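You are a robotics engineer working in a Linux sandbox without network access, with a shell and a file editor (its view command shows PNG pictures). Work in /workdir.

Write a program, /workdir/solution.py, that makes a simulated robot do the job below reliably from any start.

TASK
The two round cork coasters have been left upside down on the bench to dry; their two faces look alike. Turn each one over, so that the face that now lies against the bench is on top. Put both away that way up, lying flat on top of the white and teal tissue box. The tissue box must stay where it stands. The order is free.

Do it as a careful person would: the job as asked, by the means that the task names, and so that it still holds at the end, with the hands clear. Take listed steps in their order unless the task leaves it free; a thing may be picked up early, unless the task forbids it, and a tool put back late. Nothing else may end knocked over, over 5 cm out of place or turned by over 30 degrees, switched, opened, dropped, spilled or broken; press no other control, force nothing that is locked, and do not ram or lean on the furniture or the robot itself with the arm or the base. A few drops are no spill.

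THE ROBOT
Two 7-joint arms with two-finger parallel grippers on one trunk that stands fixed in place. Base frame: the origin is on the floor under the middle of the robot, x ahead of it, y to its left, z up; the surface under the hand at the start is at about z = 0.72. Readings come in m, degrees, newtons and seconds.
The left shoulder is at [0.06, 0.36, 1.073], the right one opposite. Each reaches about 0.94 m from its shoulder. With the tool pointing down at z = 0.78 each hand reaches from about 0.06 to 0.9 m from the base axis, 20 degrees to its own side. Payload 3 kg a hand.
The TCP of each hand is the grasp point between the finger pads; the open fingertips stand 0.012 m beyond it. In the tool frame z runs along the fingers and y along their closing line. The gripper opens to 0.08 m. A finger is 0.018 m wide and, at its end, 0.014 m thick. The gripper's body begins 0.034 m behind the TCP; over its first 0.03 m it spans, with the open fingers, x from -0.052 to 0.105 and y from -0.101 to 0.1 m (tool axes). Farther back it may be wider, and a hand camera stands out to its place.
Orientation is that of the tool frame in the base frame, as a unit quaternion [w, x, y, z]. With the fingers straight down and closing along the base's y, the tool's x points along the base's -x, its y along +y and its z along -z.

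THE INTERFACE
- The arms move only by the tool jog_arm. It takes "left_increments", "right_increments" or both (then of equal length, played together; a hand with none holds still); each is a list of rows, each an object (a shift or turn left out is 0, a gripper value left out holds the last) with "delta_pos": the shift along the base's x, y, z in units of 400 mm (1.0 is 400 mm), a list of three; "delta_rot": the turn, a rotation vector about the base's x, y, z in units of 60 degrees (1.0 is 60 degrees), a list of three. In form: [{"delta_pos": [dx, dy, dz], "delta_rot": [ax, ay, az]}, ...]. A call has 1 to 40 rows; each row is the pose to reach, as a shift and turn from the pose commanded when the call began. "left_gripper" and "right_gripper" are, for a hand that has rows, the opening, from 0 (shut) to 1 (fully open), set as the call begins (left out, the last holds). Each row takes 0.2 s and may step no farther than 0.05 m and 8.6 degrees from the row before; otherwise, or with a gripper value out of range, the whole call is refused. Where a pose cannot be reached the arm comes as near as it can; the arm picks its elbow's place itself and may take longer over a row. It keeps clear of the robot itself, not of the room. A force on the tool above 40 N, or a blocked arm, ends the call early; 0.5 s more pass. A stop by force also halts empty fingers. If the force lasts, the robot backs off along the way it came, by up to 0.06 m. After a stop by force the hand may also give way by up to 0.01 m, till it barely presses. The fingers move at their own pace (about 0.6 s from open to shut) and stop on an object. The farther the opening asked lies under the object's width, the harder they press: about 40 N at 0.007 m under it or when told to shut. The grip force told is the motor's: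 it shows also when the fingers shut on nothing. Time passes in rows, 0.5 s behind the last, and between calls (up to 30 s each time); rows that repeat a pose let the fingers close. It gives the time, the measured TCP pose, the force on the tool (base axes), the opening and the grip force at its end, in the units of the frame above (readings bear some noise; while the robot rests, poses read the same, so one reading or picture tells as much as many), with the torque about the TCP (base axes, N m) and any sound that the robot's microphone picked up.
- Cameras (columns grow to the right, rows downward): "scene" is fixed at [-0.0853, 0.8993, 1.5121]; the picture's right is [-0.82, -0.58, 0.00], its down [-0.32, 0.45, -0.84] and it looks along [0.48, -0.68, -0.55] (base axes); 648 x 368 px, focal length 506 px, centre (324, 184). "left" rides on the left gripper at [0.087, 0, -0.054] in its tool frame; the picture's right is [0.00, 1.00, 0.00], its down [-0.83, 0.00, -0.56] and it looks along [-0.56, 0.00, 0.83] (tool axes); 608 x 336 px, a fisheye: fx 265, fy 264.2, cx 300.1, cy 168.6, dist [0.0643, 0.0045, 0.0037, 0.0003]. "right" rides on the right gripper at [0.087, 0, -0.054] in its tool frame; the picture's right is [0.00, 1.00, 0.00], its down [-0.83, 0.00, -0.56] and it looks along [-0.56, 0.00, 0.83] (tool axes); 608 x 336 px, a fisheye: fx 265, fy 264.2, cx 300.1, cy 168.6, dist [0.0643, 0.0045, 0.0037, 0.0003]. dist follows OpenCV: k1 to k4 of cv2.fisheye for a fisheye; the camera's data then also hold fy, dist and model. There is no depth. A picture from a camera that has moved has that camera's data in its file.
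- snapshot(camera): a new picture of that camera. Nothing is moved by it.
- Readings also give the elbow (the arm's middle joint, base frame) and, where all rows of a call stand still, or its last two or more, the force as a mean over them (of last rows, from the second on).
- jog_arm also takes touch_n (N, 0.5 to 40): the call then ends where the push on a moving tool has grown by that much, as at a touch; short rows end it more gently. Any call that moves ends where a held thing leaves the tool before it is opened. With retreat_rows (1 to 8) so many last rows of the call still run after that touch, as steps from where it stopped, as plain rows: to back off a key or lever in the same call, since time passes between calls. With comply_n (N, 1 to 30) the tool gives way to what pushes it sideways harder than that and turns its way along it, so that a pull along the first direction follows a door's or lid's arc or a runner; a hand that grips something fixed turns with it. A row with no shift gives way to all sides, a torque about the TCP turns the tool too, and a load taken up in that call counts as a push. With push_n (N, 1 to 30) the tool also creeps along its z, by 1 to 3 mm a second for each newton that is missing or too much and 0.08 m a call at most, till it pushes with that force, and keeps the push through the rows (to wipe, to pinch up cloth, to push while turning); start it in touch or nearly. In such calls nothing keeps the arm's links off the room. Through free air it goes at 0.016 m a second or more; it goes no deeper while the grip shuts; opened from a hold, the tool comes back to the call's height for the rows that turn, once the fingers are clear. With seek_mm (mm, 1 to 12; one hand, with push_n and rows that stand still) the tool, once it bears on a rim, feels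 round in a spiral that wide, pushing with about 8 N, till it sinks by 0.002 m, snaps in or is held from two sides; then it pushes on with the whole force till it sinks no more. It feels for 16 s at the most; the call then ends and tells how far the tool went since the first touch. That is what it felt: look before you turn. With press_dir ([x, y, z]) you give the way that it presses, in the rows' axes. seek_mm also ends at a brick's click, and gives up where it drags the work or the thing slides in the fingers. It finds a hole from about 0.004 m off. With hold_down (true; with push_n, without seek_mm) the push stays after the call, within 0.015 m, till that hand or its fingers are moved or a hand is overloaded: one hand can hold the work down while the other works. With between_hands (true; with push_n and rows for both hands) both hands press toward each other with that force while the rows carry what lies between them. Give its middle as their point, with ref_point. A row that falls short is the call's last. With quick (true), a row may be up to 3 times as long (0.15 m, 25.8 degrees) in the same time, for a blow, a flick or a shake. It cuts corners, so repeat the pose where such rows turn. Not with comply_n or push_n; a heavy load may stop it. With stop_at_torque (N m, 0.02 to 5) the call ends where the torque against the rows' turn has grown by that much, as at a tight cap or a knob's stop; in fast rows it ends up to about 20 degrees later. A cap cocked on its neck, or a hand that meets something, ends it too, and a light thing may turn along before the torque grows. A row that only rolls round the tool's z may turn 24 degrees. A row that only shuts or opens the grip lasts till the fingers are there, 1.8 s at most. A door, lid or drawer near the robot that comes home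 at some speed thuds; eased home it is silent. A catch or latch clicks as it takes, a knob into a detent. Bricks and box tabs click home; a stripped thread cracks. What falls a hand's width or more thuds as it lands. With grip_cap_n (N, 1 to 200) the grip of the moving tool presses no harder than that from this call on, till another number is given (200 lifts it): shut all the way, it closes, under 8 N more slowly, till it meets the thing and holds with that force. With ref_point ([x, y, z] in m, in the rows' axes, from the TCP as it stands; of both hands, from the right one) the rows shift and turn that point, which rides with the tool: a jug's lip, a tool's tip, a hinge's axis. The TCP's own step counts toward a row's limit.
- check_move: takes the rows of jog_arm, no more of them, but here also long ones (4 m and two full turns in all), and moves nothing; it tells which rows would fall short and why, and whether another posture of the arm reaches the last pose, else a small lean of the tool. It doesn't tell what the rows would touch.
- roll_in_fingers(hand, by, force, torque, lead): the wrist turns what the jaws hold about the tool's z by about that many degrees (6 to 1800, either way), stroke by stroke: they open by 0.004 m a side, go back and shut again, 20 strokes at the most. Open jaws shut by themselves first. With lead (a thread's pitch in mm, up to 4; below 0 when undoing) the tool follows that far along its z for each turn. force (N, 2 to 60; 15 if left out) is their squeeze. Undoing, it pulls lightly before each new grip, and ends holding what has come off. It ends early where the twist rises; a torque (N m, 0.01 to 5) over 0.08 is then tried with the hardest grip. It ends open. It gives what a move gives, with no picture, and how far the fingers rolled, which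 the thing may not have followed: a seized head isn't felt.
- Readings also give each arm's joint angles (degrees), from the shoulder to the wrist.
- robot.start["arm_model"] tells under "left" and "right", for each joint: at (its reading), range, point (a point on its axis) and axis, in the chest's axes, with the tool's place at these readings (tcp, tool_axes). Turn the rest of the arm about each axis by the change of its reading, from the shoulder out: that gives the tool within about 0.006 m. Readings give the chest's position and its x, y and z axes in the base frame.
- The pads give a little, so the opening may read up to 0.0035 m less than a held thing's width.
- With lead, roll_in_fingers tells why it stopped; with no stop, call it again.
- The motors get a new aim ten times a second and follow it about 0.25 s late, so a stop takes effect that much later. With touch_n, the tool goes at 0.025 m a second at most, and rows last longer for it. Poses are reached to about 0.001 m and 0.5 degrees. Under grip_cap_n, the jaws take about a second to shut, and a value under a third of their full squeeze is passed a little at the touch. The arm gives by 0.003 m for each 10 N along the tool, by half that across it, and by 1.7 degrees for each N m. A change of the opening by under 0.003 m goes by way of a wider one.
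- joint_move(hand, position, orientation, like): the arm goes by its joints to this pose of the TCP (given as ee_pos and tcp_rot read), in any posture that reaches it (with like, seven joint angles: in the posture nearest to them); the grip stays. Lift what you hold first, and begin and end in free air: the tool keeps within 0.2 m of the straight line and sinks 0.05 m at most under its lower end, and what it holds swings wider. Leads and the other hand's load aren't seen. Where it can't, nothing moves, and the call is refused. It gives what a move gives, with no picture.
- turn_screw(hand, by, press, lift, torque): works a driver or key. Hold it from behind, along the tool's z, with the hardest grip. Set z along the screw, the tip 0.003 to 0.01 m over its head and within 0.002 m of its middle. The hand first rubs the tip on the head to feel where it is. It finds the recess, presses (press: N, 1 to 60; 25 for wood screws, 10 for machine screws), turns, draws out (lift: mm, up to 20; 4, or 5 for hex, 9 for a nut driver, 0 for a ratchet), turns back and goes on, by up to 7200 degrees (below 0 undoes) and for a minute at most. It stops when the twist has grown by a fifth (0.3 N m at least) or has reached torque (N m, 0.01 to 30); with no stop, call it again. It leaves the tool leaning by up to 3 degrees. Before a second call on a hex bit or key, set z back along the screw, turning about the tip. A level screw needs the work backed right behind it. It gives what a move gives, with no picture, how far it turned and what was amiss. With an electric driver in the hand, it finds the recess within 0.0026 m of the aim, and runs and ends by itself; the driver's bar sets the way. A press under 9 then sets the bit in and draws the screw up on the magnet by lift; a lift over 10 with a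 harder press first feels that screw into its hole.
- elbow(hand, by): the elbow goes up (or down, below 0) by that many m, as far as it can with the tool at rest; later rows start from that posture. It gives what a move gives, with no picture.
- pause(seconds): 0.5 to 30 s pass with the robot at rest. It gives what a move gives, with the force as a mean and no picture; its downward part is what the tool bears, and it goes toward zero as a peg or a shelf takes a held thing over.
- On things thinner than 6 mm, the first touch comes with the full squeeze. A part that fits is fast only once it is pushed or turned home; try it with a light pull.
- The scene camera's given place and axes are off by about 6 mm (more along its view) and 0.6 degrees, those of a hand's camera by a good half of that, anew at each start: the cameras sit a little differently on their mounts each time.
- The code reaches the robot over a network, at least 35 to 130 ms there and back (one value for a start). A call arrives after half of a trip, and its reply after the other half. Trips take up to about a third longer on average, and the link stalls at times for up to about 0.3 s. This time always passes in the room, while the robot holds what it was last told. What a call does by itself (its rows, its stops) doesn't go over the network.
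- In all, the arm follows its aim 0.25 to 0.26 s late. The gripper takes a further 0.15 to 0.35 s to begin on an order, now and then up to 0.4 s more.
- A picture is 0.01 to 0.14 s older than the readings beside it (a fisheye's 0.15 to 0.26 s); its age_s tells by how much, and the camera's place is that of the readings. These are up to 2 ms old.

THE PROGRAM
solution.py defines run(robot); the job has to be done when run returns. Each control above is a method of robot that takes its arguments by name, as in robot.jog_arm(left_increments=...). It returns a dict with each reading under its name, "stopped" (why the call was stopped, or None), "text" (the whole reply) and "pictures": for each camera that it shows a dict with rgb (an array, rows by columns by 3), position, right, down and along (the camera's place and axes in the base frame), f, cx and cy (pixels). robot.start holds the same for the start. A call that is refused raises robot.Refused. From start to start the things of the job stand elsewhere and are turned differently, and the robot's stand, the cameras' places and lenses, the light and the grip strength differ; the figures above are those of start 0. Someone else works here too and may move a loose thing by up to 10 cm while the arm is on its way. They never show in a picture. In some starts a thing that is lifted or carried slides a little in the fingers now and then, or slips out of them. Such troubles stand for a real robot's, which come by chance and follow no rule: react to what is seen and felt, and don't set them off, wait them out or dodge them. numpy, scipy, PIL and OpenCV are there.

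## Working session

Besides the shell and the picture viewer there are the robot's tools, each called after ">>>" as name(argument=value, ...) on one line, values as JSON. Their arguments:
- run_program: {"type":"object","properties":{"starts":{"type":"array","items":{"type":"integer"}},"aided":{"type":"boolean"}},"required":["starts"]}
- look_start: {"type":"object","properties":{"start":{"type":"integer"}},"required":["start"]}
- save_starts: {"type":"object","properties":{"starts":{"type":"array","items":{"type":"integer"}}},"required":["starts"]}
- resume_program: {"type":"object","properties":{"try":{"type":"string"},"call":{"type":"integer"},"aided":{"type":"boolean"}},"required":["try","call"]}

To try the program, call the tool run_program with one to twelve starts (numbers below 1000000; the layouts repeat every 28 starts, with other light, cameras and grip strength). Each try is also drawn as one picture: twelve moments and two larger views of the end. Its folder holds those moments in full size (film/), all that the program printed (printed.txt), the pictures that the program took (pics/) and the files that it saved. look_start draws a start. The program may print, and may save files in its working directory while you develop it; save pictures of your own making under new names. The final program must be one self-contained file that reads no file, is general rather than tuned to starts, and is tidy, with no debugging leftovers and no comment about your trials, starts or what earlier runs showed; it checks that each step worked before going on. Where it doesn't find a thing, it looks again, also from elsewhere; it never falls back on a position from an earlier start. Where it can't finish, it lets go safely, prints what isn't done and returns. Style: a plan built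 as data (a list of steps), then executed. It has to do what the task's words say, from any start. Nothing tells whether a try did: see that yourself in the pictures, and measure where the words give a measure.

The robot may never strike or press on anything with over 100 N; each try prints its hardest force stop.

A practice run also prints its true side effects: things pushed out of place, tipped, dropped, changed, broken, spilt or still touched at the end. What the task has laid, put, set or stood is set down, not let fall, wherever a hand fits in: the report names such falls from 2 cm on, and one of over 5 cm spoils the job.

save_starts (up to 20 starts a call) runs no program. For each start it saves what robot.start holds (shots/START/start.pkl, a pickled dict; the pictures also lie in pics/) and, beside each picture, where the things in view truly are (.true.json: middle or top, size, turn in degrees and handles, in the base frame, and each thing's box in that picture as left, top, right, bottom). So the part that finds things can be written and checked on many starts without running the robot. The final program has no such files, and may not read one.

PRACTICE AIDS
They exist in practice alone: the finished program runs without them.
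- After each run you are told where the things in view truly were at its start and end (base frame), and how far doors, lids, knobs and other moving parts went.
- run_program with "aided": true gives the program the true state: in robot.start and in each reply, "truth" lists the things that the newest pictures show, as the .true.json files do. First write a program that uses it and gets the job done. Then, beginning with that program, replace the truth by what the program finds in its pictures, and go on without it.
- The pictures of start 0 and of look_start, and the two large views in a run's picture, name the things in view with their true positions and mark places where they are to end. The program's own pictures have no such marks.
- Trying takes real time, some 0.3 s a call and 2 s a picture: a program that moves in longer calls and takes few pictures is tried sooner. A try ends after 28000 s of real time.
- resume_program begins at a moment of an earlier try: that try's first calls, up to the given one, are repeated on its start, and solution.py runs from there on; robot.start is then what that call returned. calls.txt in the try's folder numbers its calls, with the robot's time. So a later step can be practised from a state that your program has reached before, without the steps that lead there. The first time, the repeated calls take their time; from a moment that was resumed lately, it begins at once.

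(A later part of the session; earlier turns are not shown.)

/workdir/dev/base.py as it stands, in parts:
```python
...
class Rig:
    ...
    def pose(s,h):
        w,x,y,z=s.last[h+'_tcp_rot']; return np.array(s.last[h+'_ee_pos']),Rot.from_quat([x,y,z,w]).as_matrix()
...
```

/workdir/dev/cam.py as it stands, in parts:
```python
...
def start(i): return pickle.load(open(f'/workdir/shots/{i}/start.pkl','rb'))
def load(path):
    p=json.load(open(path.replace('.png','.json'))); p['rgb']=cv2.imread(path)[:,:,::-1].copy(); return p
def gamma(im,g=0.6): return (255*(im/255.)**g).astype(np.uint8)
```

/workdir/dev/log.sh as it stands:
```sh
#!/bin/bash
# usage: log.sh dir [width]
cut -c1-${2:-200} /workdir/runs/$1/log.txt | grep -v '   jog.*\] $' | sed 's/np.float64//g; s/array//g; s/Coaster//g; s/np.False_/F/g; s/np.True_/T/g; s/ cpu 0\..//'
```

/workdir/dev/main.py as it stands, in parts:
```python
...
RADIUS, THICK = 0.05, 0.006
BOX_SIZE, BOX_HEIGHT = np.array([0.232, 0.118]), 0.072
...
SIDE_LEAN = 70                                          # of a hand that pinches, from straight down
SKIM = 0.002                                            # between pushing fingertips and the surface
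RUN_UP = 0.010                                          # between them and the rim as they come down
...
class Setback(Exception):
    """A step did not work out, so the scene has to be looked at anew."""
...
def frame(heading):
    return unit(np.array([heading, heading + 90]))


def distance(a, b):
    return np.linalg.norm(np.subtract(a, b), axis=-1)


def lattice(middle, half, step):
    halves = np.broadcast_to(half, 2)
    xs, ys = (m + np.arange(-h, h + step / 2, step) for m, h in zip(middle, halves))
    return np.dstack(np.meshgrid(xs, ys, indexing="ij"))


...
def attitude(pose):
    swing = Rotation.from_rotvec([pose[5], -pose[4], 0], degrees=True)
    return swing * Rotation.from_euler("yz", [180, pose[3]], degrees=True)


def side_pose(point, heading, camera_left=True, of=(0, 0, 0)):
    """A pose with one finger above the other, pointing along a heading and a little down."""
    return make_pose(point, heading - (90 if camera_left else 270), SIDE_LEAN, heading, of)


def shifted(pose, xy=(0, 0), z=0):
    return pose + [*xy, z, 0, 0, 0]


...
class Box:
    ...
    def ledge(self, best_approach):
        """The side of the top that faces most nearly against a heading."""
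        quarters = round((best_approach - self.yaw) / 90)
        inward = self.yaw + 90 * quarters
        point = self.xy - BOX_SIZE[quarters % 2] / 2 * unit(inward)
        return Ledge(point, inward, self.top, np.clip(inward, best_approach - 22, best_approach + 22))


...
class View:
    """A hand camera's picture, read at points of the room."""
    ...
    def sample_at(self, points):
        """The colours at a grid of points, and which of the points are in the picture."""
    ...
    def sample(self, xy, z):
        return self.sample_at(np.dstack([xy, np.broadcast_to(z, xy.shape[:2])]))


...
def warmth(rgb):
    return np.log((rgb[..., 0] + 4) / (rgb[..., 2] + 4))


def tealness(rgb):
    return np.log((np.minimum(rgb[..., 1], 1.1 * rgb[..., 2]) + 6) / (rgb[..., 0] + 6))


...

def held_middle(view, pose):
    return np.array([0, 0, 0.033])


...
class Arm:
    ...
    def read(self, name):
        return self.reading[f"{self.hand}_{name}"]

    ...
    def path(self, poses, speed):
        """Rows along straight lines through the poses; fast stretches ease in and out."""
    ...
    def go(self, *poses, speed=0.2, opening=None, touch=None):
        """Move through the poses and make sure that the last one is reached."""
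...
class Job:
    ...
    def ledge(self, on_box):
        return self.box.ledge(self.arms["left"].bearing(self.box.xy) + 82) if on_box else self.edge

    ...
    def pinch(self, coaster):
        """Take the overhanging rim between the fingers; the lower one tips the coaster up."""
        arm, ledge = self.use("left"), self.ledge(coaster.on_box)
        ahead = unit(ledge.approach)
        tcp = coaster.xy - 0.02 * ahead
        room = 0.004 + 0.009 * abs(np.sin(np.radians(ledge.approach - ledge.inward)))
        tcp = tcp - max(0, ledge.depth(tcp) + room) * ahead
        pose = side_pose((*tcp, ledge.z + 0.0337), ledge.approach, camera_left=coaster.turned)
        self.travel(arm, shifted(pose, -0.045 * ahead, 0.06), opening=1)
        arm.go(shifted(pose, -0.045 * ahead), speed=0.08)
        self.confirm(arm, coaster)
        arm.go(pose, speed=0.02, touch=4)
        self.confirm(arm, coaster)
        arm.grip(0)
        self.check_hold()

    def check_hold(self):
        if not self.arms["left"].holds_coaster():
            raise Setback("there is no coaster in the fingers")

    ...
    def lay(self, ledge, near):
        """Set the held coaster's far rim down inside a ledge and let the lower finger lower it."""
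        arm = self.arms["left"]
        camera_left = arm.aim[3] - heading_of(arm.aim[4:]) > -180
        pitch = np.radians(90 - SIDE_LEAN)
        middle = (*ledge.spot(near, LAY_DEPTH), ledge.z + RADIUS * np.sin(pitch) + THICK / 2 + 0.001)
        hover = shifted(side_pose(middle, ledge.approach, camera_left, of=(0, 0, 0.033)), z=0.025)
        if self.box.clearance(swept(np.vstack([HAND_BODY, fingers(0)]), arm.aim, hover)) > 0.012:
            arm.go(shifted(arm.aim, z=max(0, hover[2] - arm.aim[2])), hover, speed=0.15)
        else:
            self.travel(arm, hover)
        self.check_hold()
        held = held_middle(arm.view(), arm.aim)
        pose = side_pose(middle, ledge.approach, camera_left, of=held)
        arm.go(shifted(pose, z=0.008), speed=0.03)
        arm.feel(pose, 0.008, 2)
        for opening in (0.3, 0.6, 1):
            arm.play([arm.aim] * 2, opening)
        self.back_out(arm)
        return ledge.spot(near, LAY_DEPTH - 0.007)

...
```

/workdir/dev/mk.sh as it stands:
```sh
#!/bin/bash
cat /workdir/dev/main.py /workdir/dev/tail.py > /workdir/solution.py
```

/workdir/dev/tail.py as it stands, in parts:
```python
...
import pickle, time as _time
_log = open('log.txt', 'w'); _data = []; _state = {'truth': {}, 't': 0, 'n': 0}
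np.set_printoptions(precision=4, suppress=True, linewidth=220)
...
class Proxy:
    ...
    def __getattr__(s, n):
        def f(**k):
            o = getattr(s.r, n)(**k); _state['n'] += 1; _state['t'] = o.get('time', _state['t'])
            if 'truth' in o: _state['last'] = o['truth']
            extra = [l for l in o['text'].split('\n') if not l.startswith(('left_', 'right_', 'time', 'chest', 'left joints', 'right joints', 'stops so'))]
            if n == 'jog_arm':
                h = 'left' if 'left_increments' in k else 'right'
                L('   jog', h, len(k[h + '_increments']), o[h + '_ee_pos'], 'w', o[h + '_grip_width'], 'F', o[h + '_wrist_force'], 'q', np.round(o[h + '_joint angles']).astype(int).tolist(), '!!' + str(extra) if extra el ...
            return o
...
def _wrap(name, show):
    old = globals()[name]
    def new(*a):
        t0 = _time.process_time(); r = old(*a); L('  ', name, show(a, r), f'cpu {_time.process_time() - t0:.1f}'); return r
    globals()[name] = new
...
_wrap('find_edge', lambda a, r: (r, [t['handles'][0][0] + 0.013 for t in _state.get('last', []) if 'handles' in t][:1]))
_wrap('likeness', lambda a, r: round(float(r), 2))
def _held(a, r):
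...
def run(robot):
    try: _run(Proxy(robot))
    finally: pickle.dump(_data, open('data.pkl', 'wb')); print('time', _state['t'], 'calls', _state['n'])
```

```bash
cd /workdir/runs; ls; ../dev/log.sh 011_start0 170 | tail -n +22 | head -100
```

```text
003_start0
004_start0
005_start9
006_start9
007_start0
008_start0
008_start10
008_start23
008_start8
009_start0
010_start0
011_start0
011_start11
[ 28   62.0]    find_discs ['[ 0.581 -0.13 ] sc 1.001 sh 1.00 err [-1. -0.]', '[ 0.5863 -0.0069] sc 0.999 sh 1.00 err [-0.7  2.1]']
[ 28   62.0]   truth [([0.587, -0.009, 0.723], 180), ([0.582, -0.13, 0.723], 180)]
[ 28   62.0] STEP sight [(xy=([ 0.581, -0.13 ]), on_box=False, turned=False)]
[ 29   62.0]    find_discs ['[ 0.581  -0.1301] sc 1.001 sh 1.00 err [-1.  -0.1]', '[ 0.5863 -0.0069] sc 0.999 sh 1.00 err [-0.7  2.1]']
[ 29   62.0]   truth [([0.587, -0.009, 0.723], 180), ([0.582, -0.13, 0.723], 180)]
[ 29   62.0] STEP bring_near_ledge [(xy=([ 0.581 , -0.1301]), on_box=False, turned=False)]
[ 29   62.0]   PUSH right 0.6 [ 0.581  -0.1301] -> [ 0.4858 -0.129 ] [-0.6355  0.      0.    ]
[ 31   66.0]    confirm [ 0.5809 -0.1304] sc 1.007 sh 0.68 err [-1.1 -0.4] vs [ 0.581  -0.1301]
[ 34   70.1]    confirm [ 0.5812 -0.1302] sc 1.015 sh 0.68 err [-0.8 -0.2] vs [ 0.581  -0.1301]
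[ 39   82.0]    find_discs ['[ 0.4857 -0.1279] sc 0.999 sh 1.00 err None', '[ 0.5876 -0.0069] sc 0.994 sh 0.78 err None']
[ 41   85.3]    find_edge (Ledge(point=([ 0.3788, -0.1289]), inward=(0.0), z=(0.7205), approach=(0.0)), [])
[ 41   85.3]   truth []
[ 41   85.3] STEP bring_over_ledge [(xy=([ 0.4857, -0.1279]), on_box=False, turned=False)]
[ 41   85.3]   PUSH right 0.6 [ 0.4857 -0.1279] -> [ 0.3948 -0.1279] [0. 0. 0.]
[ 43   90.6]    confirm [ 0.4859 -0.1283] sc 1.005 sh 0.68 err None vs [ 0.4857 -0.1279]
[ 45   93.6]    confirm [ 0.4862 -0.1284] sc 1.015 sh 0.69 err None vs [ 0.4857 -0.1279]
[ 49  104.3]    find_discs ['[ 0.392  -0.1282] sc 1.001 sh 1.00 err [-1.  -0.2]']
[ 49  104.3]   truth [([0.587, -0.009, 0.723], 180), ([0.393, -0.128, 0.723], 180)]
[ 49  104.3] STEP pinch [(xy=([ 0.392 , -0.1282]), on_box=False, turned=False)]
[ 54  124.7]    confirm [ 0.3918 -0.1297] sc 0.972 sh 0.99 err [-1.2 -1.7] vs [ 0.392  -0.1282]
[ 57  129.2]    confirm [ 0.3921 -0.1293] sc 0.974 sh 0.83 err [-0.9 -1.3] vs [ 0.392  -0.1282]
[ 58  131.7]   truth [([0.587, -0.009, 0.723], 180), ([0.404, -0.128, 0.743], 160)]
[ 58  131.7] STEP lift [(xy=([ 0.392 , -0.1282]), on_box=False, turned=False)]
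[ 59  136.6]   truth [([0.587, -0.009, 0.723], 180), ([0.484, -0.129, 0.818], 160)]
[ 59  136.6] STEP turn_over [(xy=([ 0.392 , -0.1282]), on_box=False, turned=False)]
[ 61  143.5]   truth [([0.587, -0.009, 0.723], 180), ([0.484, -0.129, 0.817], 20)]
[ 61  143.5] STEP lay_on_box [(xy=([ 0.392 , -0.1282]), on_box=False, turned=True), ([0.5119, 0.3422])]
[ 63  151.2]    held_middle (([0.   , 0.   , 0.033]), 'true', ([ 0.0002, -0.0006,  0.033 ]))
[ 70  162.1]   truth [([0.587, -0.009, 0.723], 180), ([0.529, 0.188, 0.795], 0)]
[ 70  162.1] STEP sight [(xy=([0.53  , 0.1863]), on_box=True, turned=True)]
[ 72  167.3]    find_discs ['[0.5292 0.1866] sc 0.988 sh 0.96 err [ 0.2 -1.4]']
[ 72  167.3]   truth [([0.587, -0.009, 0.723], 180), ([0.529, 0.188, 0.795], 0)]
[ 72  167.3] STEP slide [(xy=([0.5292, 0.1866]), on_box=True, turned=True), ([0.5119, 0.3422]), 0.003]
[ 72  167.3]   PUSH left 0.6 [0.5292 0.1866] -> [0.5119 0.3422] [-83.6572   0.       0.    ]
[ 74  172.8]    confirm [0.5294 0.1875] sc 0.983 sh 0.66 err [ 0.4 -0.5] vs [0.5292 0.1866]
[ 76  175.8]    confirm [0.5296 0.1873] sc 0.976 sh 0.66 err [ 0.6 -0.7] vs [0.5292 0.1866]
[ 80  190.6]    find_discs ['[0.5118 0.3419] sc 0.991 sh 0.87 err [-0.2 -1.1]']
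[ 80  190.6]   truth [([0.587, -0.009, 0.723], 180), ([0.512, 0.343, 0.795], 0)]
[ 80  190.6] STEP sight [(xy=([ 0.586 , -0.0091]), on_box=False, turned=False)]
[ 83  198.4]    find_discs ['[ 0.5863 -0.0088] sc 1.000 sh 1.00 err [-0.7  0.2]']
[ 83  198.4]   truth [([0.587, -0.009, 0.723], 180), ([0.512, 0.343, 0.795], 0)]
[ 83  198.4] STEP bring_near_ledge [(xy=([ 0.5863, -0.0088]), on_box=False, turned=False)]
[ 83  198.4]   PUSH right 0.6 [ 0.5863 -0.0088] -> [ 0.4888 -0.04  ] [17.7727  0.      0.    ]
[ 85  202.5]    confirm [ 0.586 -0.009] sc 1.007 sh 0.67 err [-1.  0.] vs [ 0.5863 -0.0088]
[ 88  206.7]    confirm [ 0.5864 -0.0089] sc 1.016 sh 0.68 err [-0.6  0.1] vs [ 0.5863 -0.0088]
[ 93  219.1]    find_discs ['[ 0.4871 -0.0402] sc 1.000 sh 1.00 err [-0.9 -0.2]']
[ 95  222.4]    find_edge (Ledge(point=([ 0.3788, -0.0402]), inward=(0.0), z=(0.7205), approach=(0.0)), [0.378])
[ 95  222.4]   truth [([0.488, -0.04, 0.723], 180), ([0.512, 0.343, 0.795], 0)]
[ 95  222.4] STEP bring_over_ledge [(xy=([ 0.4871, -0.0402]), on_box=False, turned=False)]
[ 95  222.4]   PUSH right 0.6 [ 0.4871 -0.0402] -> [ 0.3948 -0.0402] [0. 0. 0.]
[ 97  227.7]    confirm [ 0.4874 -0.0404] sc 1.007 sh 0.68 err [-0.6 -0.4] vs [ 0.4871 -0.0402]
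[ 99  230.7]    confirm [ 0.4877 -0.0403] sc 1.014 sh 0.69 err [-0.3 -0.3] vs [ 0.4871 -0.0402]
[103  241.2]    find_discs ['[ 0.3939 -0.0404] sc 1.000 sh 1.00 err [-1.1 -0.4]']
[103  241.2]   truth [([0.395, -0.04, 0.723], 180), ([0.512, 0.343, 0.795], 0)]
[103  241.2] STEP pinch [(xy=([ 0.3939, -0.0404]), on_box=False, turned=False)]
[108  261.9]    confirm [ 0.3942 -0.0411] sc 0.972 sh 0.94 err [-0.8 -1.1] vs [ 0.3939 -0.0404]
[110  265.3]    confirm [ 0.3942 -0.0414] sc 0.969 sh 0.83 err [-0.8 -1.4] vs [ 0.3939 -0.0404]
[111  267.9]   truth [([0.406, -0.04, 0.742], 160), ([0.512, 0.343, 0.795], 0)]
[111  267.9] STEP lift [(xy=([ 0.3939, -0.0404]), on_box=False, turned=False)]
[112  272.8]   truth [([0.488, -0.04, 0.817], 160), ([0.512, 0.343, 0.795], 0)]
[112  272.8] STEP turn_over [(xy=([ 0.3939, -0.0404]), on_box=False, turned=False)]
[114  279.7]   truth [([0.487, -0.038, 0.818], 20), ([0.512, 0.343, 0.795], 0)]
[114  279.7] STEP lay_on_box [(xy=([ 0.3939, -0.0404]), on_box=False, turned=True), ([0.5248, 0.231 ])]
[116  287.5]    held_middle (([0.   , 0.   , 0.033]), 'true', ([0.002 , 0.0004, 0.036 ]))
[122  297.4]   truth [([0.529, 0.191, 0.795], 0), ([0.512, 0.343, 0.795], 0)]
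[122  297.4] STEP sight [(xy=([0.53  , 0.1863]), on_box=True, turned=True)]
[124  302.6]    find_discs ['[0.5288 0.19  ] sc 0.990 sh 0.98 err [-0.2 -1. ]', '[0.5122 0.3424] sc 0.983 sh 0.83 err [ 0.2 -0.6]']
[124  302.6]   truth [([0.529, 0.191, 0.795], 0), ([0.512, 0.343, 0.795], 0)]
[124  302.6] STEP slide [(xy=([0.5288, 0.19  ]), on_box=True, turned=True), ([0.5248, 0.231 ]), 0.003]
[124  302.6]   PUSH left 0.6 [0.5288 0.19  ] -> [0.5248 0.231 ] [-84.4752   0.       0.    ]
[126  308.3]    confirm [0.5289 0.1907] sc 0.987 sh 0.64 err [-0.1 -0.3] vs [0.5288 0.19  ]
[128  311.4]    confirm [0.5288 0.1901] sc 0.978 sh 0.67 err [-0.2 -0.9] vs [0.5288 0.19  ]
[132  321.7]    find_discs ['[0.5262 0.2307] sc 0.990 sh 0.92 err [ 0.2 -0.3]', '[0.5123 0.3419] sc 0.986 sh 0.88 err [ 0.3 -1.1]']
[132  321.7]   truth [([0.526, 0.231, 0.795], 0), ([0.512, 0.343, 0.795], 0)]
[132  321.7] STEP find_box []
[134  324.2]    fit_box ('[0.5189 0.2864] sc 0.999 sh 0.88 err [ 0.9 -0.6]', (96.5), -83.0)
[134  324.2]   truth [([0.526, 0.231, 0.795], 0), ([0.512, 0.343, 0.795], 0)]
[134  324.2] STEP find_coasters []
[134  324.2]    find_discs ['[0.5261 0.2312] sc 0.989 sh 0.94 err [0.1 0.2]', '[0.5121 0.3419] sc 0.989 sh 0.92 err [ 0.1 -1.1]']
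[134  324.2]   truth [([0.526, 0.231, 0.795], 0), ([0.512, 0.343, 0.795], 0)]
[134  324.2] STEP check_faces []
[136  327.0]    find_discs ['[0.5259 0.2315] sc 0.980 sh 0.90 err [-0.1  0.5]', '[0.512 0.342] sc 0.990 sh 0.86 err [ 0. -1.]']
[136  327.0]    likeness 0.15
[136  327.0]    likeness 0.15
[138  331.3]    find_discs ['[0.5263 0.2305] sc 0.989 sh 0.92 err [ 0.3 -0.5]', '[0.5124 0.3418] sc 0.986 sh 0.84 err [ 0.4 -1.2]']
[138  331.3]    likeness 0.15
[138  331.3]    likeness 0.15
[138  331.3]   truth [([0.526, 0.231, 0.795], 0), ([0.512, 0.343, 0.795], 0)]
```

```bash
cd /workdir/runs; ../dev/log.sh 011_start11 190 | grep -E 'STEP (pinch|lift|turn|lay)|SETBACK|PUSH|held|likeness|!!|CAL|truth' | awk '!/truth/ || prev ~ /pinch|lift|turn|lay|held/ {print} {prev=$0}' | cut -c1-220
```

```text
[  7   18.4]    jog right 40 [0.5299, -0.298, 0.7322] w 0.0 F [0.6, -0.9, 0.0] q [6, 31, 1, 138, -2, 11, 9] !!["stopped in row 21 (right hand): the force on the tool changed by as much as wa
[ 17   41.2]   CAL left [ 4.1748  3.0015 -7.6851] bench 0.7202
[ 24   59.9]   CAL right [-0.4007  2.5574 -5.6559] bench 0.7202
[ 29   65.2]   PUSH right 0.6 [ 0.6317 -0.1305] -> [ 0.5376 -0.1281] [-1.4916  0.      0.    ]
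[ 39   86.8]   PUSH right 0.6 [ 0.5379 -0.1281] -> [ 0.4466 -0.1289] [0.5 0.  0. ]
[ 47  106.4] STEP pinch [(xy=([ 0.4468, -0.13  ]), on_box=False, turned=False)]
[ 55  133.3]   truth [([0.637, -0.009, 0.723], 180), ([0.458, -0.129, 0.742], 160)]
[ 55  133.3] STEP lift [(xy=([ 0.4468, -0.13  ]), on_box=False, turned=False)]
[ 56  138.3]   truth [([0.637, -0.009, 0.723], 180), ([0.538, -0.129, 0.817], 160)]
[ 56  138.3] STEP turn_over [(xy=([ 0.4468, -0.13  ]), on_box=False, turned=False)]
[ 58  145.4]   truth [([0.637, -0.009, 0.723], 180), ([0.538, -0.128, 0.817], 20)]
[ 58  145.4] STEP lay_on_box [(xy=([ 0.4468, -0.13  ]), on_box=False, turned=True), ([0.5265, 0.244 ])]
[ 60  152.7]    held_middle (([0.   , 0.   , 0.033]), 'true', ([ 0.0003, -0.    ,  0.0338]))
[ 66  163.2]   truth [([0.637, -0.009, 0.723], 180), ([0.506, 0.091, 0.795], 0)]
[ 68  168.6]   PUSH left 0.6 [0.5073 0.0923] -> [0.5265 0.244 ] [-97.2107   0.       0.    ]
[ 79  201.8]   PUSH right 0 [ 0.6366 -0.0095] -> [ 0.5403 -0.084 ] [127.7075   0.       0.    ]
[ 89  230.7]   PUSH right 0.6 [ 0.5388 -0.08  ] -> [ 0.4462 -0.0808] [0.5 0.  0. ]
[ 97  250.4] STEP pinch [(xy=([ 0.4464, -0.0816]), on_box=False, turned=False)]
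[105  277.8]   truth [([0.458, -0.081, 0.743], 160), ([0.526, 0.245, 0.795], 0)]
[105  277.8] STEP lift [(xy=([ 0.4464, -0.0816]), on_box=False, turned=False)]
[106  282.8]   truth [([0.538, -0.08, 0.817], 160), ([0.526, 0.245, 0.795], 0)]
[106  282.8] STEP turn_over [(xy=([ 0.4464, -0.0816]), on_box=False, turned=False)]
[107  288.1]    jog left 22 [0.5057, -0.0801, 0.8292] w 0.0002 F [0.4, -0.2, 0.0] q [-1, 60, 59, 124, -139, 91, 22] !!['stopped in row 22 (left hand): the held thing left the tool; the comma
[107  288.1] SETBACK Setback('the left arm was stopped (stopped in row 22 (left hand): the held thing left the tool; the commanded pose is now the measured one)') [([0.522, -0.113, 0.723], 0
[110  298.0]   truth [([0.522, -0.113, 0.723], 0), ([0.526, 0.245, 0.795], 0)]
[116  313.8]    likeness 0.17 cpu 1.0
[116  313.8]    likeness 0.17 cpu 1.0
[119  323.6]    likeness 0.17 cpu 1.0
[119  323.6]    likeness 0.17 cpu 1.0
[122  329.1]   PUSH right 0.6 [ 0.5215 -0.1137] -> [ 0.4455 -0.1137] [0. 0. 0.]
[130  348.1] STEP pinch [(xy=([ 0.4454, -0.1142]), on_box=False, turned=T)]
[137  369.9]   truth [([0.456, -0.114, 0.742], 20), ([0.526, 0.245, 0.795], 0)]
[137  369.9] STEP lift [(xy=([ 0.4454, -0.1142]), on_box=False, turned=T)]
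[138  375.0]   truth [([0.536, -0.114, 0.817], 20), ([0.526, 0.245, 0.795], 0)]
[138  375.0] STEP lay_on_box [(xy=([ 0.4454, -0.1142]), on_box=False, turned=T), ([0.5124, 0.1332])]
[140  382.2]    held_middle (([0.   , 0.   , 0.033]), 'true', ([ 0.0015, -0.0005,  0.0324]))
[146  392.5]   truth [([0.506, 0.089, 0.795], 0), ([0.526, 0.245, 0.795], 0)]
[148  398.0]   PUSH left 0.6 [0.5068 0.09  ] -> [0.5124 0.1332] [-97.3925   0.       0.    ]
[160  423.6]    likeness 0.17 cpu 1.1
[160  423.6]    likeness 0.17 cpu 1.0
[162  428.5]    likeness 0.16 cpu 1.0
[162  428.5]    likeness 0.16 cpu 1.0
```

View /workdir/runs/011_start11/film.png

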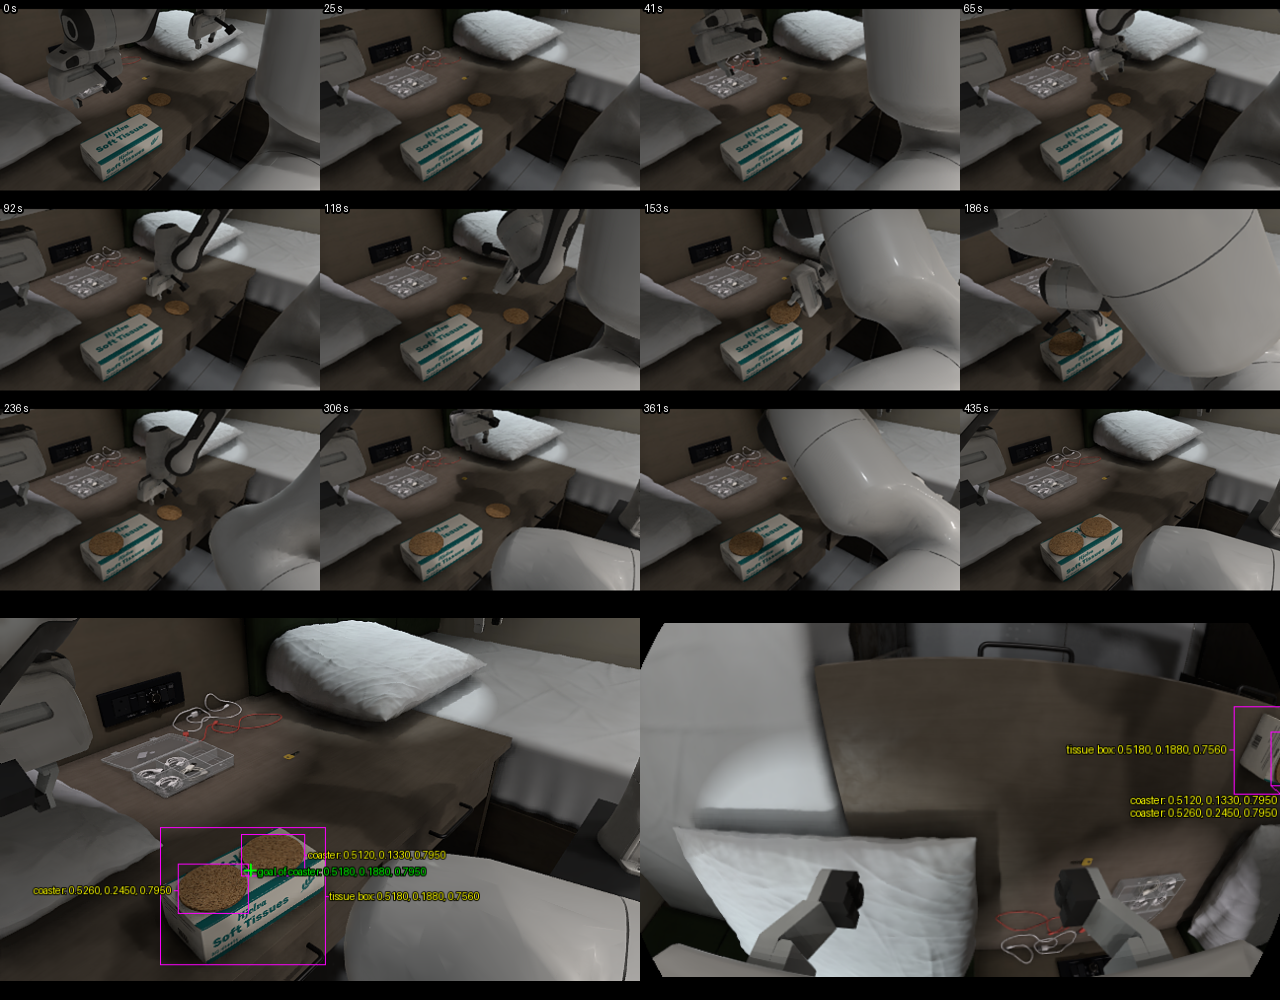

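```bash
cd /workdir/dev; cat > ds.py <<'E'
import pickle,glob,os,json,numpy as np,cv2,cam
from main import *
np.set_printoptions(precision=4,suppress=True,linewidth=200)
def records(pattern):
    for d in sorted(glob.glob('/workdir/runs/'+pattern)):
        if not os.path.exists(d+'/data.pkl'): continue
        for r in pickle.load(open(d+'/data.pkl','rb')):
            r['dir']=d; r['name']=os.path.basename(d)+':%d'%r['n']; r['png']=f"{d}/pics/{r['n']:03d}_{r['hand']}.png"
            yield r
def view(r): return View(cam.load(r['png']),r['shift'])
def true(r,name='coaster'): return [t for t in r['truth'] or [] if t['name']==name]
def sheet(ims,cols,path,scale=1):
    ims=list(ims)
    while len(ims)%cols: ims.append(ims[0]*0)
    im=np.vstack([np.hstack(ims[i:i+cols]) for i in range(0,len(ims),cols)])
    cv2.imwrite(path,cv2.resize(np.clip(im,0,255).astype(np.uint8),None,fx=scale,fy=scale)[...,::-1] if im.ndim==3 else cv2.resize(np.clip(im,0,255).astype(np.uint8),None,fx=scale,fy=scale))
E
python3 - <<'E'
from ds import *
R=[r for r in records('011*') if 'lay' in r['why']]
print([r['name'] for r in R])
sheet([cam.gamma(view(r).rgb,0.7) for r in R],2,'../view/a.png')
E
```

```text
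['011_start0:63', '011_start0:116', '011_start11:60', '011_start11:140']Traceback (most recent call last):
  File "<stdin>", line 4, in <module>
  File "/workdir/dev/ds.py", line 10, in view
    def view(r): return View(cam.load(r['png']),r['shift'])
                             ~~~~~~~~^^^^^^^^^^
  File "/workdir/dev/cam.py", line 35, in load
    p=json.load(open(path.replace('.png','.json'))); p['rgb']=cv2.imread(path)[:,:,::-1].copy(); return p
                ~~~~^^^^^^^^^^^^^^^^^^^^^^^^^^^^^^
FileNotFoundError: [Errno 2] No such file or directory: '/workdir/runs/011_start0/pics/063_left.json'
```

View /workdir/view/a.png

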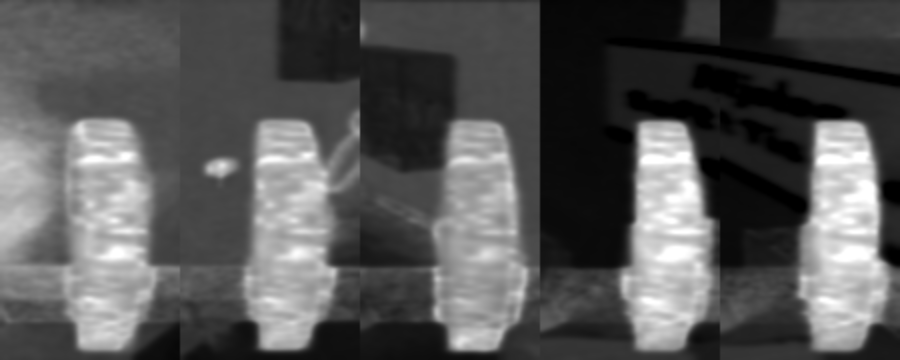

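```bash
cd /workdir/runs; ls 011_start0/pics | grep png | tr '\n' ' '; echo; python3 - <<'E'
import pickle
print([r['n'] for r in pickle.load(open('011_start0/data.pkl','rb'))])
E
ls 011_start11/pics | grep png | tr '\n' ' '; du -sh 011_start0; head -5 011_start0/calls.txt | cut -c1-200; df -h /workdir | tail -1
```

```text
000_left.png 000_right.png 000_scene.png 004_right.png 005_right.png 015_left.png 017_left.png 020_left.png 022_left.png 027_right.png 030_right.png 032_right.png 035_right.png 037_right.png 038_right.png 041_right.png 044_right.png 051_right.png 053_right.png 056_right.png 058_right.png 064_right.png 071_left.png 075_left.png 083_left.png 093_left.png 096_left.png 098_left.png 103_left.png 107_right.png 109_right.png 113_right.png 119_right.png 121_right.png 123_right.png 126_right.png 130_right.png 137_left.png 139_left.png 146_left.png 155_left.png 157_left.png 160_left.png 164_left.png 166_left.png 168_left.png 171_left.png 
[3, 4, 11, 13, 15, 17, 20, 22, 24, 26, 28, 29, 31, 34, 39, 41, 43, 45, 49, 54, 57, 63, 72, 74, 76, 80, 83, 85, 88, 93, 95, 97, 99, 103, 108, 110, 116, 124, 126, 128, 132, 134, 136, 138]
000_left.png 000_right.png 000_scene.png 004_right.png 005_right.png 015_left.png 018_left.png 021_left.png 024_left.png 028_right.png 031_right.png 033_right.png 036_right.png 039_right.png 040_right.png 042_right.png 045_right.png 051_right.png 053_right.png 056_right.png 058_right.png 064_right.png 071_left.png 073_left.png 082_left.png 091_left.png 094_left.png 096_left.png 101_left.png 105_right.png 108_right.png 110_right.png 115_right.png 117_right.png 120_right.png 122_right.png 127_right.png 133_left.png 135_left.png 142_left.png 146_right.png 149_left.png 153_right.png 154_right.png 156_right.png 158_right.png 160_right.png 165_right.png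 170_left.png 172_left.png 177_left.png 185_left.png 188_left.png 190_left.png 194_left.png 196_left.png 198_left.png 201_left.png 15M	011_start0
1 3.0 s jog_arm
2 5.5 s jog_arm
3 5.6 s snapshot
4 6.2 s snapshot
5 10.6 s jog_arm
/dev/vda        252G  1.6G   80G   2% /
```

```bash
cd /workdir/dev; python3 - <<'E'
s=open('ds.py').read()
s=s.replace("""        for r in pickle.load(open(d+'/data.pkl','rb')):""","""        pics=[p for p in sorted(glob.glob(d+'/pics/*.png')) if not os.path.basename(p).startswith('000_')]
        for r,p in zip(pickle.load(open(d+'/data.pkl','rb')),pics):""").replace("""r['png']=f"{d}/pics/{r['n']:03d}_{r['hand']}.png\"""","r['png']=p")
open('ds.py','w').write(s)
E
python3 - <<'E'
from ds import *
R=[r for r in records('011*') if 'lay' in r['why']]
print([r['png'] for r in R])
sheet([cam.gamma(view(r).rgb,0.7) for r in R],2,'../view/a.png')
E
```

```text
['/workdir/runs/011_start0/pics/083_left.png', '/workdir/runs/011_start0/pics/146_left.png', '/workdir/runs/011_start11/pics/082_left.png', '/workdir/runs/011_start11/pics/177_left.png']
```

View /workdir/view/a.png

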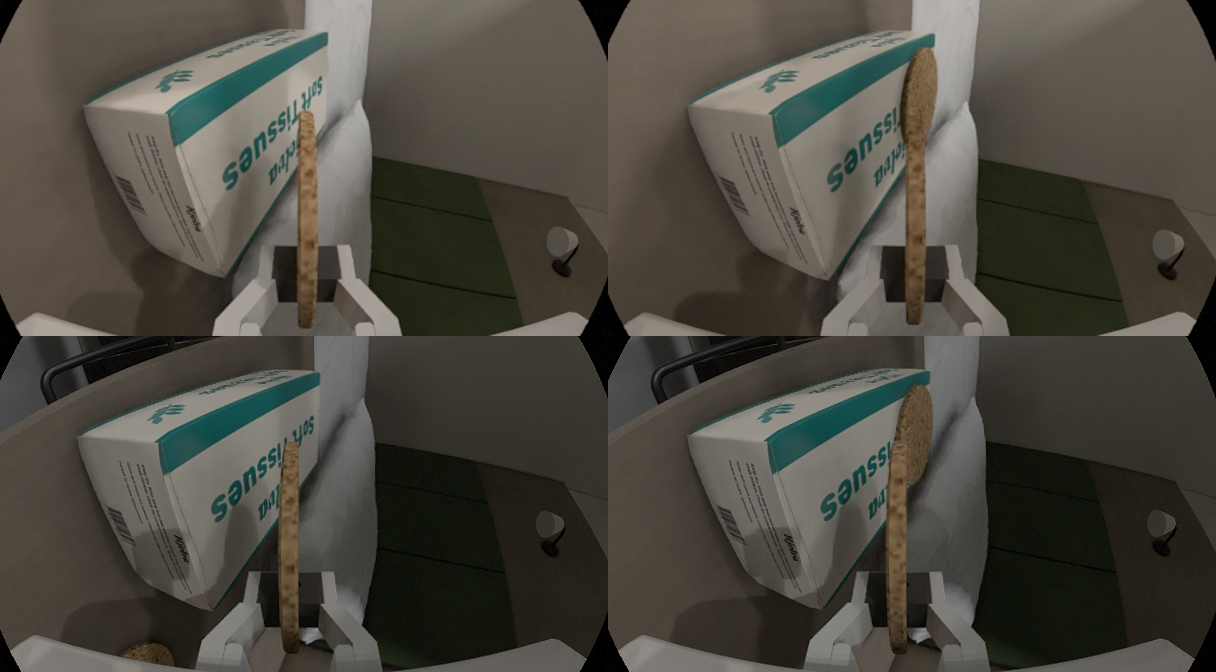

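```bash
cd /workdir/dev; python3 - <<'E'
s=open('main.py').read()
s=s.replace('''def held_middle(view, pose):
    return np.array([0, 0, 0.033])
''','''def same_print(first, second, box):
    """How well the teal print on the box's top agrees between two pictures."""
    xy = box.xy + lattice((0, 0), BOX_SIZE / 2 - 0.004, 0.001) @ frame(box.yaw)
    usable, tones = distance(xy, second.place[:2]) < 0.2, []
    for view in (first, second):
        rgb, seen = view.sample(xy, box.top)
        cork = warmth(rgb) > np.median(warmth(rgb)[seen]) + 0.3
        usable &= seen & ~cv2.dilate(cork.astype(np.uint8), np.ones((7, 7))).astype(bool)
        tones.append(cv2.GaussianBlur(tealness(rgb), (0, 0), 3))
    return np.corrcoef(tones[0][usable], tones[1][usable])[0, 1] if usable.sum() > 1000 else 0


def held_middle(view, pose):
    """The held coaster's middle in the tool frame, or None.

    The hand's camera lies in the coaster's plane and sees it as a bar, whose two ends are
    tangents to its rim.
    """
    turn = attitude(pose)
    camera = turn.inv().apply(view.place - pose[:3])
    bearings = np.radians(np.arange(-2, 72, 0.2))
    rays = np.stack([-np.sin(bearings), 0 * bearings, np.cos(bearings)], axis=1)
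    points = camera * [1, 0, 1] + 0.1 * rays[:, None] + np.linspace(-0.001, 0.001, 5)[:, None] * [0, 1, 0]
    rgb, seen = view.sample_at(pose[:3] + points @ turn.as_matrix().T)
    bearings, tone = bearings[seen.all(1)], cv2.blur(warmth(rgb.mean(1, keepdims=True)), (1, 3))[seen.all(1), 0]
    inside = np.abs(bearings - np.radians(45)) < 0.2
    off_bar = tone < np.median(tone[inside]) - 0.3
    far, near = bearings[off_bar & (bearings < 0.7)], bearings[off_bar & (bearings > 0.9)]
    if not (len(far) and len(near)):
        return None
    half, mean = (near[0] - far[-1]) / 2, (near[0] + far[-1]) / 2
    return camera * [1, 0, 1] + RADIUS / np.sin(half) * np.array([-np.sin(mean), 0, np.cos(mean)])
''')
open('main.py','w').write(s)
E
cat > t3.py <<'E'
from ds import *; import sys
last=None
for r in records(sys.argv[1]):
    if 'look_at_box' in r['why']: last=r
    if 'lay' in r['why'] and r['truth']:
        v=view(r); m=r['meas']; t=min(true(r),key=lambda t:distance(t['centre'],m[:3]))
        tr=attitude(m).inv().apply(np.array(t['centre'])-m[:3]); h=held_middle(v,m)
        b=true(r,'tissue box')[0]; box=Box(np.array(b['centre'][:2]),b['yaw'],0.792)
        v0=View(cam.load(last['png']),r['shift'])
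        out=[round(same_print(v0,v,box),2)]
        for d in ((0.005,0),(0,0.005),(0.01,0),(0,0.01),(0.02,0),(0,0.02),(0.05,0)):
            w=view(r); w.place[:2]+=np.array(d)@frame(box.yaw); out.append(round(same_print(v0,w,box),2))
        print(r['name'],'true',tr*1000,'err',None if h is None else np.round((h-tr)*1000,1)[::2],np.array(out))
E
python3 t3.py '011*'
```

```text
011_start0:63 true [-0.6856  0.0231 34.3799] err [-1.7 -0.7] [ 0.98  0.96  0.82  0.96  0.27  0.95 -0.35  0.93]
011_start0:116 true [ 1.3428 -0.3654 35.0223] err [ 23.6 -11.2] [ 0.97  0.95  0.8   0.95  0.25  0.95 -0.34  0.92]
011_start11:60 true [ 0.025  -0.0272 33.5168] err [-1.5 -0.3] [ 0.98  0.96  0.72  0.96  0.19  0.95 -0.4   0.93]
011_start11:140 true [ 1.3577  0.188  32.4125] err [ 8.4 -4.3] [ 0.98  0.96  0.78  0.96  0.25  0.94 -0.4   0.92]
```

```bash
cd /workdir/dev; python3 - <<'E'
s=open('main.py').read()
s=s.replace('''    """How well the teal print on the box's top agrees between two pictures."""''','''    """How well the lettering on the box's top agrees between two pictures, stripes left out."""''')
s=s.replace('''    return np.corrcoef(tones[0][usable], tones[1][usable])[0, 1] if usable.sum() > 1000 else 0
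''','''    if usable.sum() < 1000:
        return 0
    letters = [(tone - (tone * usable).sum(0) / np.maximum(usable.sum(0), 1))[usable] for tone in tones]
    return np.corrcoef(letters)[0, 1]
''')
s=s.replace('''        self.check_hold()
        held = held_middle(arm.view(), arm.aim)
        pose = side_pose(middle, ledge.approach, camera_left, of=held)
        arm.go(shifted(pose, z=0.008), speed=0.03)
''','''        arm.go(shifted(hover, z=-0.014), speed=0.04)
        self.check_hold()
        view = arm.view()
        if ledge is not self.edge and same_print(self.box_view, view, self.box) < 0.3:
            raise Setback("the tissue box is not where it was")
        held = held_middle(view, arm.aim)
        pose = side_pose(middle, ledge.approach, camera_left, of=HELD if held is None else held)
        arm.go(shifted(pose, z=0.006), speed=0.03)
''').replace("camera_left, of=(0, 0, 0.033)), z=0.025)","camera_left, of=HELD), z=0.025)")
s=s.replace('''SKIM = 0.002 ''','''HELD = (0, 0, 0.033)                                    # a freshly pinched coaster's middle, tool frame
SKIM = 0.002 ''')
open('main.py','w').write(s)
s=open('tail.py').read()
s=s.replace("_wrap('likeness'","_wrap('same_print', lambda a, r: round(float(r), 2))\n_wrap('likeness'")
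s=s.replace("""            if 'truth' in o: _state['last'] = o['truth']""","""            if 'truth' in o: _state['last'] = o['truth']
            if n == 'jog_arm': _joints.append((_state['n'], o['left_joint angles'], o['right_joint angles']))""").replace("_data = [];","_data = []; _joints = [];").replace("finally: pickle.dump(","finally: pickle.dump(_joints, open('joints.pkl', 'wb')); pickle.dump(")
open('tail.py','w').write(s)
E
python3 t3.py '011*'; ./mk.sh
python3 - <<'E'
import re,numpy as np,cam,kin
from main import Box
for s in (0,11):
    K={h:kin.Kin(cam.start(s),h) for h in ('left','right')}
    lo=[]
    for l in open(f'../runs/011_start{s}/log.txt'):
        m=re.search(r'\[\s*(\d+).*jog (\w+) .* q (\[[^\]]*\])',l)
        if m:
            q=eval(m[3]); p,R,P,A=K[m[2]].fk(q); lo.append((round(P[3][2],3),m[1],m[2],np.round(P[3],2).tolist(),np.round(P[4],2).tolist(),q))
    for x in sorted(lo)[:3]+sorted(lo,key=lambda x:x[4][2])[:3]: print(s,x)
E
```

```text
011_start0:63 true [-0.6856  0.0231 34.3799] err [-1.7 -0.7] [ 0.75  0.54  0.7   0.47  0.39  0.13  0.1  -0.16]
011_start0:116 true [ 1.3428 -0.3654 35.0223] err [ 23.6 -11.2] [ 0.7   0.5   0.63  0.46  0.35  0.25  0.11 -0.17]
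011_start11:60 true [ 0.025  -0.0272 33.5168] err [-1.5 -0.3] [ 0.83  0.62  0.68  0.55  0.34  0.2   0.05 -0.08]
011_start11:140 true [ 1.3577  0.188  32.4125] err [ 8.4 -4.3] [ 0.81  0.61  0.69  0.55  0.37  0.18  0.05 -0.02]
0 (np.float64(1.136), '114', 'left', [-0.06, 0.06, 1.14], [0.29, -0.02, 0.98], [-54, -74, 108, 129, -80, 4, 79])
0 (np.float64(1.145), '113', 'left', [-0.06, 0.06, 1.15], [0.29, -0.03, 0.98], [-54, -72, 109, 128, -82, 7, 57])
0 (np.float64(1.155), '109', 'left', [-0.08, 0.08, 1.16], [0.21, -0.03, 0.91], [-51, -67, 123, 131, -77, 19, -98])
0 (np.float64(1.238), '53', 'left', [0.19, 0.11, 1.24], [0.16, -0.1, 0.9], [56, 46, 22, 120, -105, 80, -110])
0 (np.float64(1.237), '55', 'left', [0.2, 0.12, 1.24], [0.2, -0.09, 0.9], [54, 46, 19, 118, -109, 77, -112])
0 (np.float64(1.232), '56', 'left', [0.21, 0.11, 1.23], [0.21, -0.1, 0.9], [54, 47, 19, 117, -108, 77, -112])
11 (np.float64(1.101), '151', 'left', [0.36, 0.48, 1.1], [0.49, 0.12, 1.01], [-36, 82, 79, 120, -88, 76, -14])
11 (np.float64(1.101), '153', 'left', [0.34, 0.52, 1.1], [0.49, 0.17, 1.01], [-44, 82, 79, 125, -89, 76, -18])
11 (np.float64(1.108), '154', 'left', [0.34, 0.52, 1.11], [0.49, 0.17, 1.02], [-44, 81, 80, 125, -88, 77, -18])
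11 (np.float64(1.159), '133', 'left', [0.33, 0.2, 1.16], [0.22, -0.07, 0.89], [19, 65, 51, 122, -132, 101, 57])
11 (np.float64(1.163), '135', 'left', [0.34, 0.21, 1.16], [0.26, -0.06, 0.89], [17, 64, 49, 119, -134, 96, 54])
11 (np.float64(1.163), '137', 'left', [0.34, 0.21, 1.16], [0.26, -0.06, 0.89], [17, 64, 49, 119, -134, 96, 54])
```

```bash
cd /workdir/runs; grep 'jog left' 011_start0/log.txt | sed 's/ w .* q / /; s/   jog left//' | awk 'NR>6' | cut -c1-90 | sed -n '1,14p;24,44p'; echo; grep 'jog left' 011_start11/log.txt | sed 's/ w .* q / /; s/   jog left//' | cut -c1-90 | tail -42 | head -34
```

```text
[ 51  115.4]  31 [0.4243, -0.0005, 0.9348] [27, 2, 19, 142, -63, 26, -53] 
[ 52  122.1]  31 [0.327, -0.1269, 0.8132] [54, 37, 24, 125, -102, 79, -114] 
[ 53  124.7]  10 [0.3271, -0.1263, 0.7542] [56, 46, 22, 120, -105, 80, -110] 
[ 55  128.1]  14 [0.3724, -0.1258, 0.7542] [54, 46, 19, 118, -109, 77, -112] 
[ 56  129.2]  3 [0.3717, -0.1285, 0.7545] [54, 47, 19, 117, -108, 77, -112] 
[ 58  131.7]  5 [0.3718, -0.1285, 0.7546] [54, 47, 19, 117, -108, 77, -112] 
[ 59  136.6]  22 [0.4516, -0.1296, 0.8295] [48, 38, 16, 117, -110, 68, -120] 
[ 60  141.6]  22 [0.4516, -0.13, 0.8299] [37, 40, 29, 118, -115, 74, 35] 
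[ 61  143.5]  7 [0.4522, -0.1287, 0.8289] [35, 41, 30, 118, -116, 75, 58] 
[ 62  151.2]  36 [0.531, 0.1608, 0.8499] [21, 46, 22, 97, -54, 106, 70] 
[ 64  152.8]  5 [0.5318, 0.1602, 0.8325] [21, 48, 22, 96, -54, 106, 70] 
[ 65  154.0]  3 [0.5323, 0.1624, 0.8324] [21, 48, 22, 96, -54, 106, 71] 
[ 66  155.9]  7 [0.5311, 0.1625, 0.825] [22, 49, 21, 96, -54, 105, 71] 
[ 67  157.1]  2 [0.5311, 0.1625, 0.825] [22, 49, 21, 96, -54, 105, 71] 
[ 81  193.7]  12 [0.5001, 0.4814, 1.0504] [-51, -17, 34, 137, 11, 58, -24] 
[105  252.6]  31 [0.424, 0.0396, 0.9341] [-38, -12, 80, 150, -49, 13, -64] 
[106  259.3]  31 [0.3288, -0.0398, 0.8155] [-42, -54, 119, 140, -74, 26, -107] 
[107  261.9]  10 [0.328, -0.0391, 0.7541] [-47, -62, 126, 134, -72, 24, -101] 
[109  265.3]  14 [0.3728, -0.0391, 0.7538] [-51, -67, 123, 131, -77, 19, -98] 
[111  267.9]  5 [0.3728, -0.0391, 0.7538] [-51, -67, 123, 131, -77, 19, -98] 
[112  272.8]  22 [0.4545, -0.0389, 0.8286] [-57, -66, 112, 128, -89, 11, -97] 
[113  277.8]  22 [0.4544, -0.0393, 0.8283] [-54, -72, 109, 128, -82, 7, 57] 
[114  279.7]  7 [0.4539, -0.0397, 0.8295] [-54, -74, 108, 129, -80, 4, 79] 
[115  287.5]  36 [0.5313, 0.1635, 0.8504] [-100, -57, 133, 101, -13, 84, 42] 
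[117  289.1]  5 [0.5318, 0.164, 0.8332] [-101, -59, 134, 101, -12, 83, 43] 
[118  291.0]  7 [0.5322, 0.1635, 0.8255] [-101, -60, 134, 100, -11, 83, 43] 
[119  292.4]  2 [0.5322, 0.1635, 0.8255] [-101, -60, 134, 100, -11, 83, 43] 
[120  293.7]  2 [0.5322, 0.1635, 0.8255] [-101, -60, 134, 100, -11, 83, 43] 
[121  295.1]  2 [0.5322, 0.1635, 0.8255] [-101, -60, 134, 100, -11, 83, 43] 
[122  297.4]  9 [0.5356, 0.1188, 0.8182] [-103, -64, 136, 90, -10, 89, 44] 
[123  302.6]  23 [0.5631, 0.1874, 0.9129] [-125, -25, 139, 114, 22, 69, 2] 
[125  308.3]  25 [0.536, 0.1286, 0.8368] [-115, -25, 143, 130, 29, 32, -78] 
[127  311.4]  12 [0.5347, 0.1292, 0.8065] [-115, -30, 144, 129, 36, 30, -83] 
[129  314.6]  13 [0.5313, 0.1794, 0.806] [-118, -28, 143, 134, 37, 28, -89] 
[130  316.1]  5 [0.5312, 0.1743, 0.8193] [-115, -27, 141, 134, 35, 30, -87] 

[ 66  163.2]  9 [0.4974, 0.0202, 0.8181] [35, 58, 25, 81, -57, 112, 68] 
[ 67  168.6]  24 [0.5397, 0.088, 0.9117] [-15, 30, 46, 111, -12, 66, 37] 
[ 69  174.8]  26 [0.4989, 0.031, 0.8361] [-18, 38, 53, 124, -48, 41, -28] 
[ 71  177.9]  12 [0.499, 0.0309, 0.8057] [-15, 41, 50, 123, -52, 40, -26] 
[ 73  185.7]  35 [0.5201, 0.1924, 0.806] [-36, 34, 50, 135, -52, 33, -42] 
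[ 74  187.4]  5 [0.5193, 0.1878, 0.8187] [-37, 32, 53, 135, -49, 34, -42] 
[ 75  193.2]  26 [0.559, 0.2444, 0.9112] [-32, 24, 47, 118, -13, 65, 22] 
[ 77  196.9]  14 [0.4996, 0.48, 1.0503] [-53, -18, 36, 137, 12, 58, -25] 
[ 99  262.0]  32 [0.4437, 0.0143, 0.9329] [-20, 7, 63, 141, -74, 29, -53] 
[100  268.7]  30 [0.3811, -0.0816, 0.814] [26, 42, 43, 131, -117, 87, -117] 
[101  271.3]  10 [0.3808, -0.0817, 0.7536] [30, 52, 39, 126, -122, 90, -114] 
[103  274.9]  14 [0.4264, -0.0814, 0.7543] [28, 51, 36, 123, -124, 86, -116] 
[105  277.8]  5 [0.4263, -0.0815, 0.7543] [28, 51, 36, 123, -124, 86, -116] 
[106  282.8]  22 [0.5062, -0.0808, 0.8285] [20, 42, 37, 121, -125, 75, -124] 
[107  288.1]  22 [0.5057, -0.0801, 0.8292] [-1, 60, 59, 124, -139, 91, 22] !!['stopped in 
[108  296.8]  40 [0.5763, 0.188, 1.0069] [-48, 62, 89, 100, -44, 99, 51] 
[109  298.0]  3 [0.577, 0.1885, 1.0068] [-48, 62, 89, 100, -44, 99, 52] 
[111  301.9]  14 [0.5, 0.4798, 1.05] [-104, 73, 111, 132, -63, 93, 31] 
[115  313.8]  13 [0.5601, 0.2442, 0.9106] [-58, 69, 86, 114, -56, 90, 51] 
[117  319.3]  13 [0.5003, 0.479, 1.05] [-105, 72, 111, 132, -62, 93, 31] 
[132  361.2]  40 [0.3801, -0.1152, 0.8132] [15, 58, 57, 127, -128, 100, 54] 
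[133  363.8]  10 [0.3804, -0.1144, 0.7538] [19, 65, 51, 122, -132, 101, 57] 
[135  367.4]  14 [0.4254, -0.1147, 0.7535] [17, 64, 49, 119, -134, 96, 54] 
[137  369.9]  5 [0.4254, -0.1147, 0.7534] [17, 64, 49, 119, -134, 96, 54] 
[138  375.0]  22 [0.5054, -0.1146, 0.8282] [9, 56, 53, 117, -134, 86, 46] 
[139  382.2]  33 [0.5033, 0.0646, 0.849] [10, 64, 55, 91, -76, 126, 75] 
[141  384.0]  5 [0.5035, 0.0648, 0.8321] [10, 67, 55, 90, -78, 126, 76] 
[142  386.0]  7 [0.5036, 0.0648, 0.8242] [10, 67, 54, 90, -78, 126, 76] 
[143  387.3]  2 [0.5036, 0.0648, 0.8242] [10, 67, 54, 90, -78, 126, 76] 
[144  388.7]  2 [0.5036, 0.0648, 0.8242] [10, 67, 54, 90, -78, 126, 76] 
[145  390.1]  2 [0.5036, 0.0648, 0.8242] [10, 67, 54, 90, -78, 126, 76] 
[146  392.5]  9 [0.4975, 0.0193, 0.8183] [18, 71, 52, 80, -77, 127, 74] 
[147  398.0]  24 [0.5399, 0.0881, 0.9116] [-39, 73, 86, 107, -57, 89, 65] 
[149  404.1]  26 [0.4985, 0.0276, 0.8355] [-36, 80, 82, 120, -86, 78, -15] 
```

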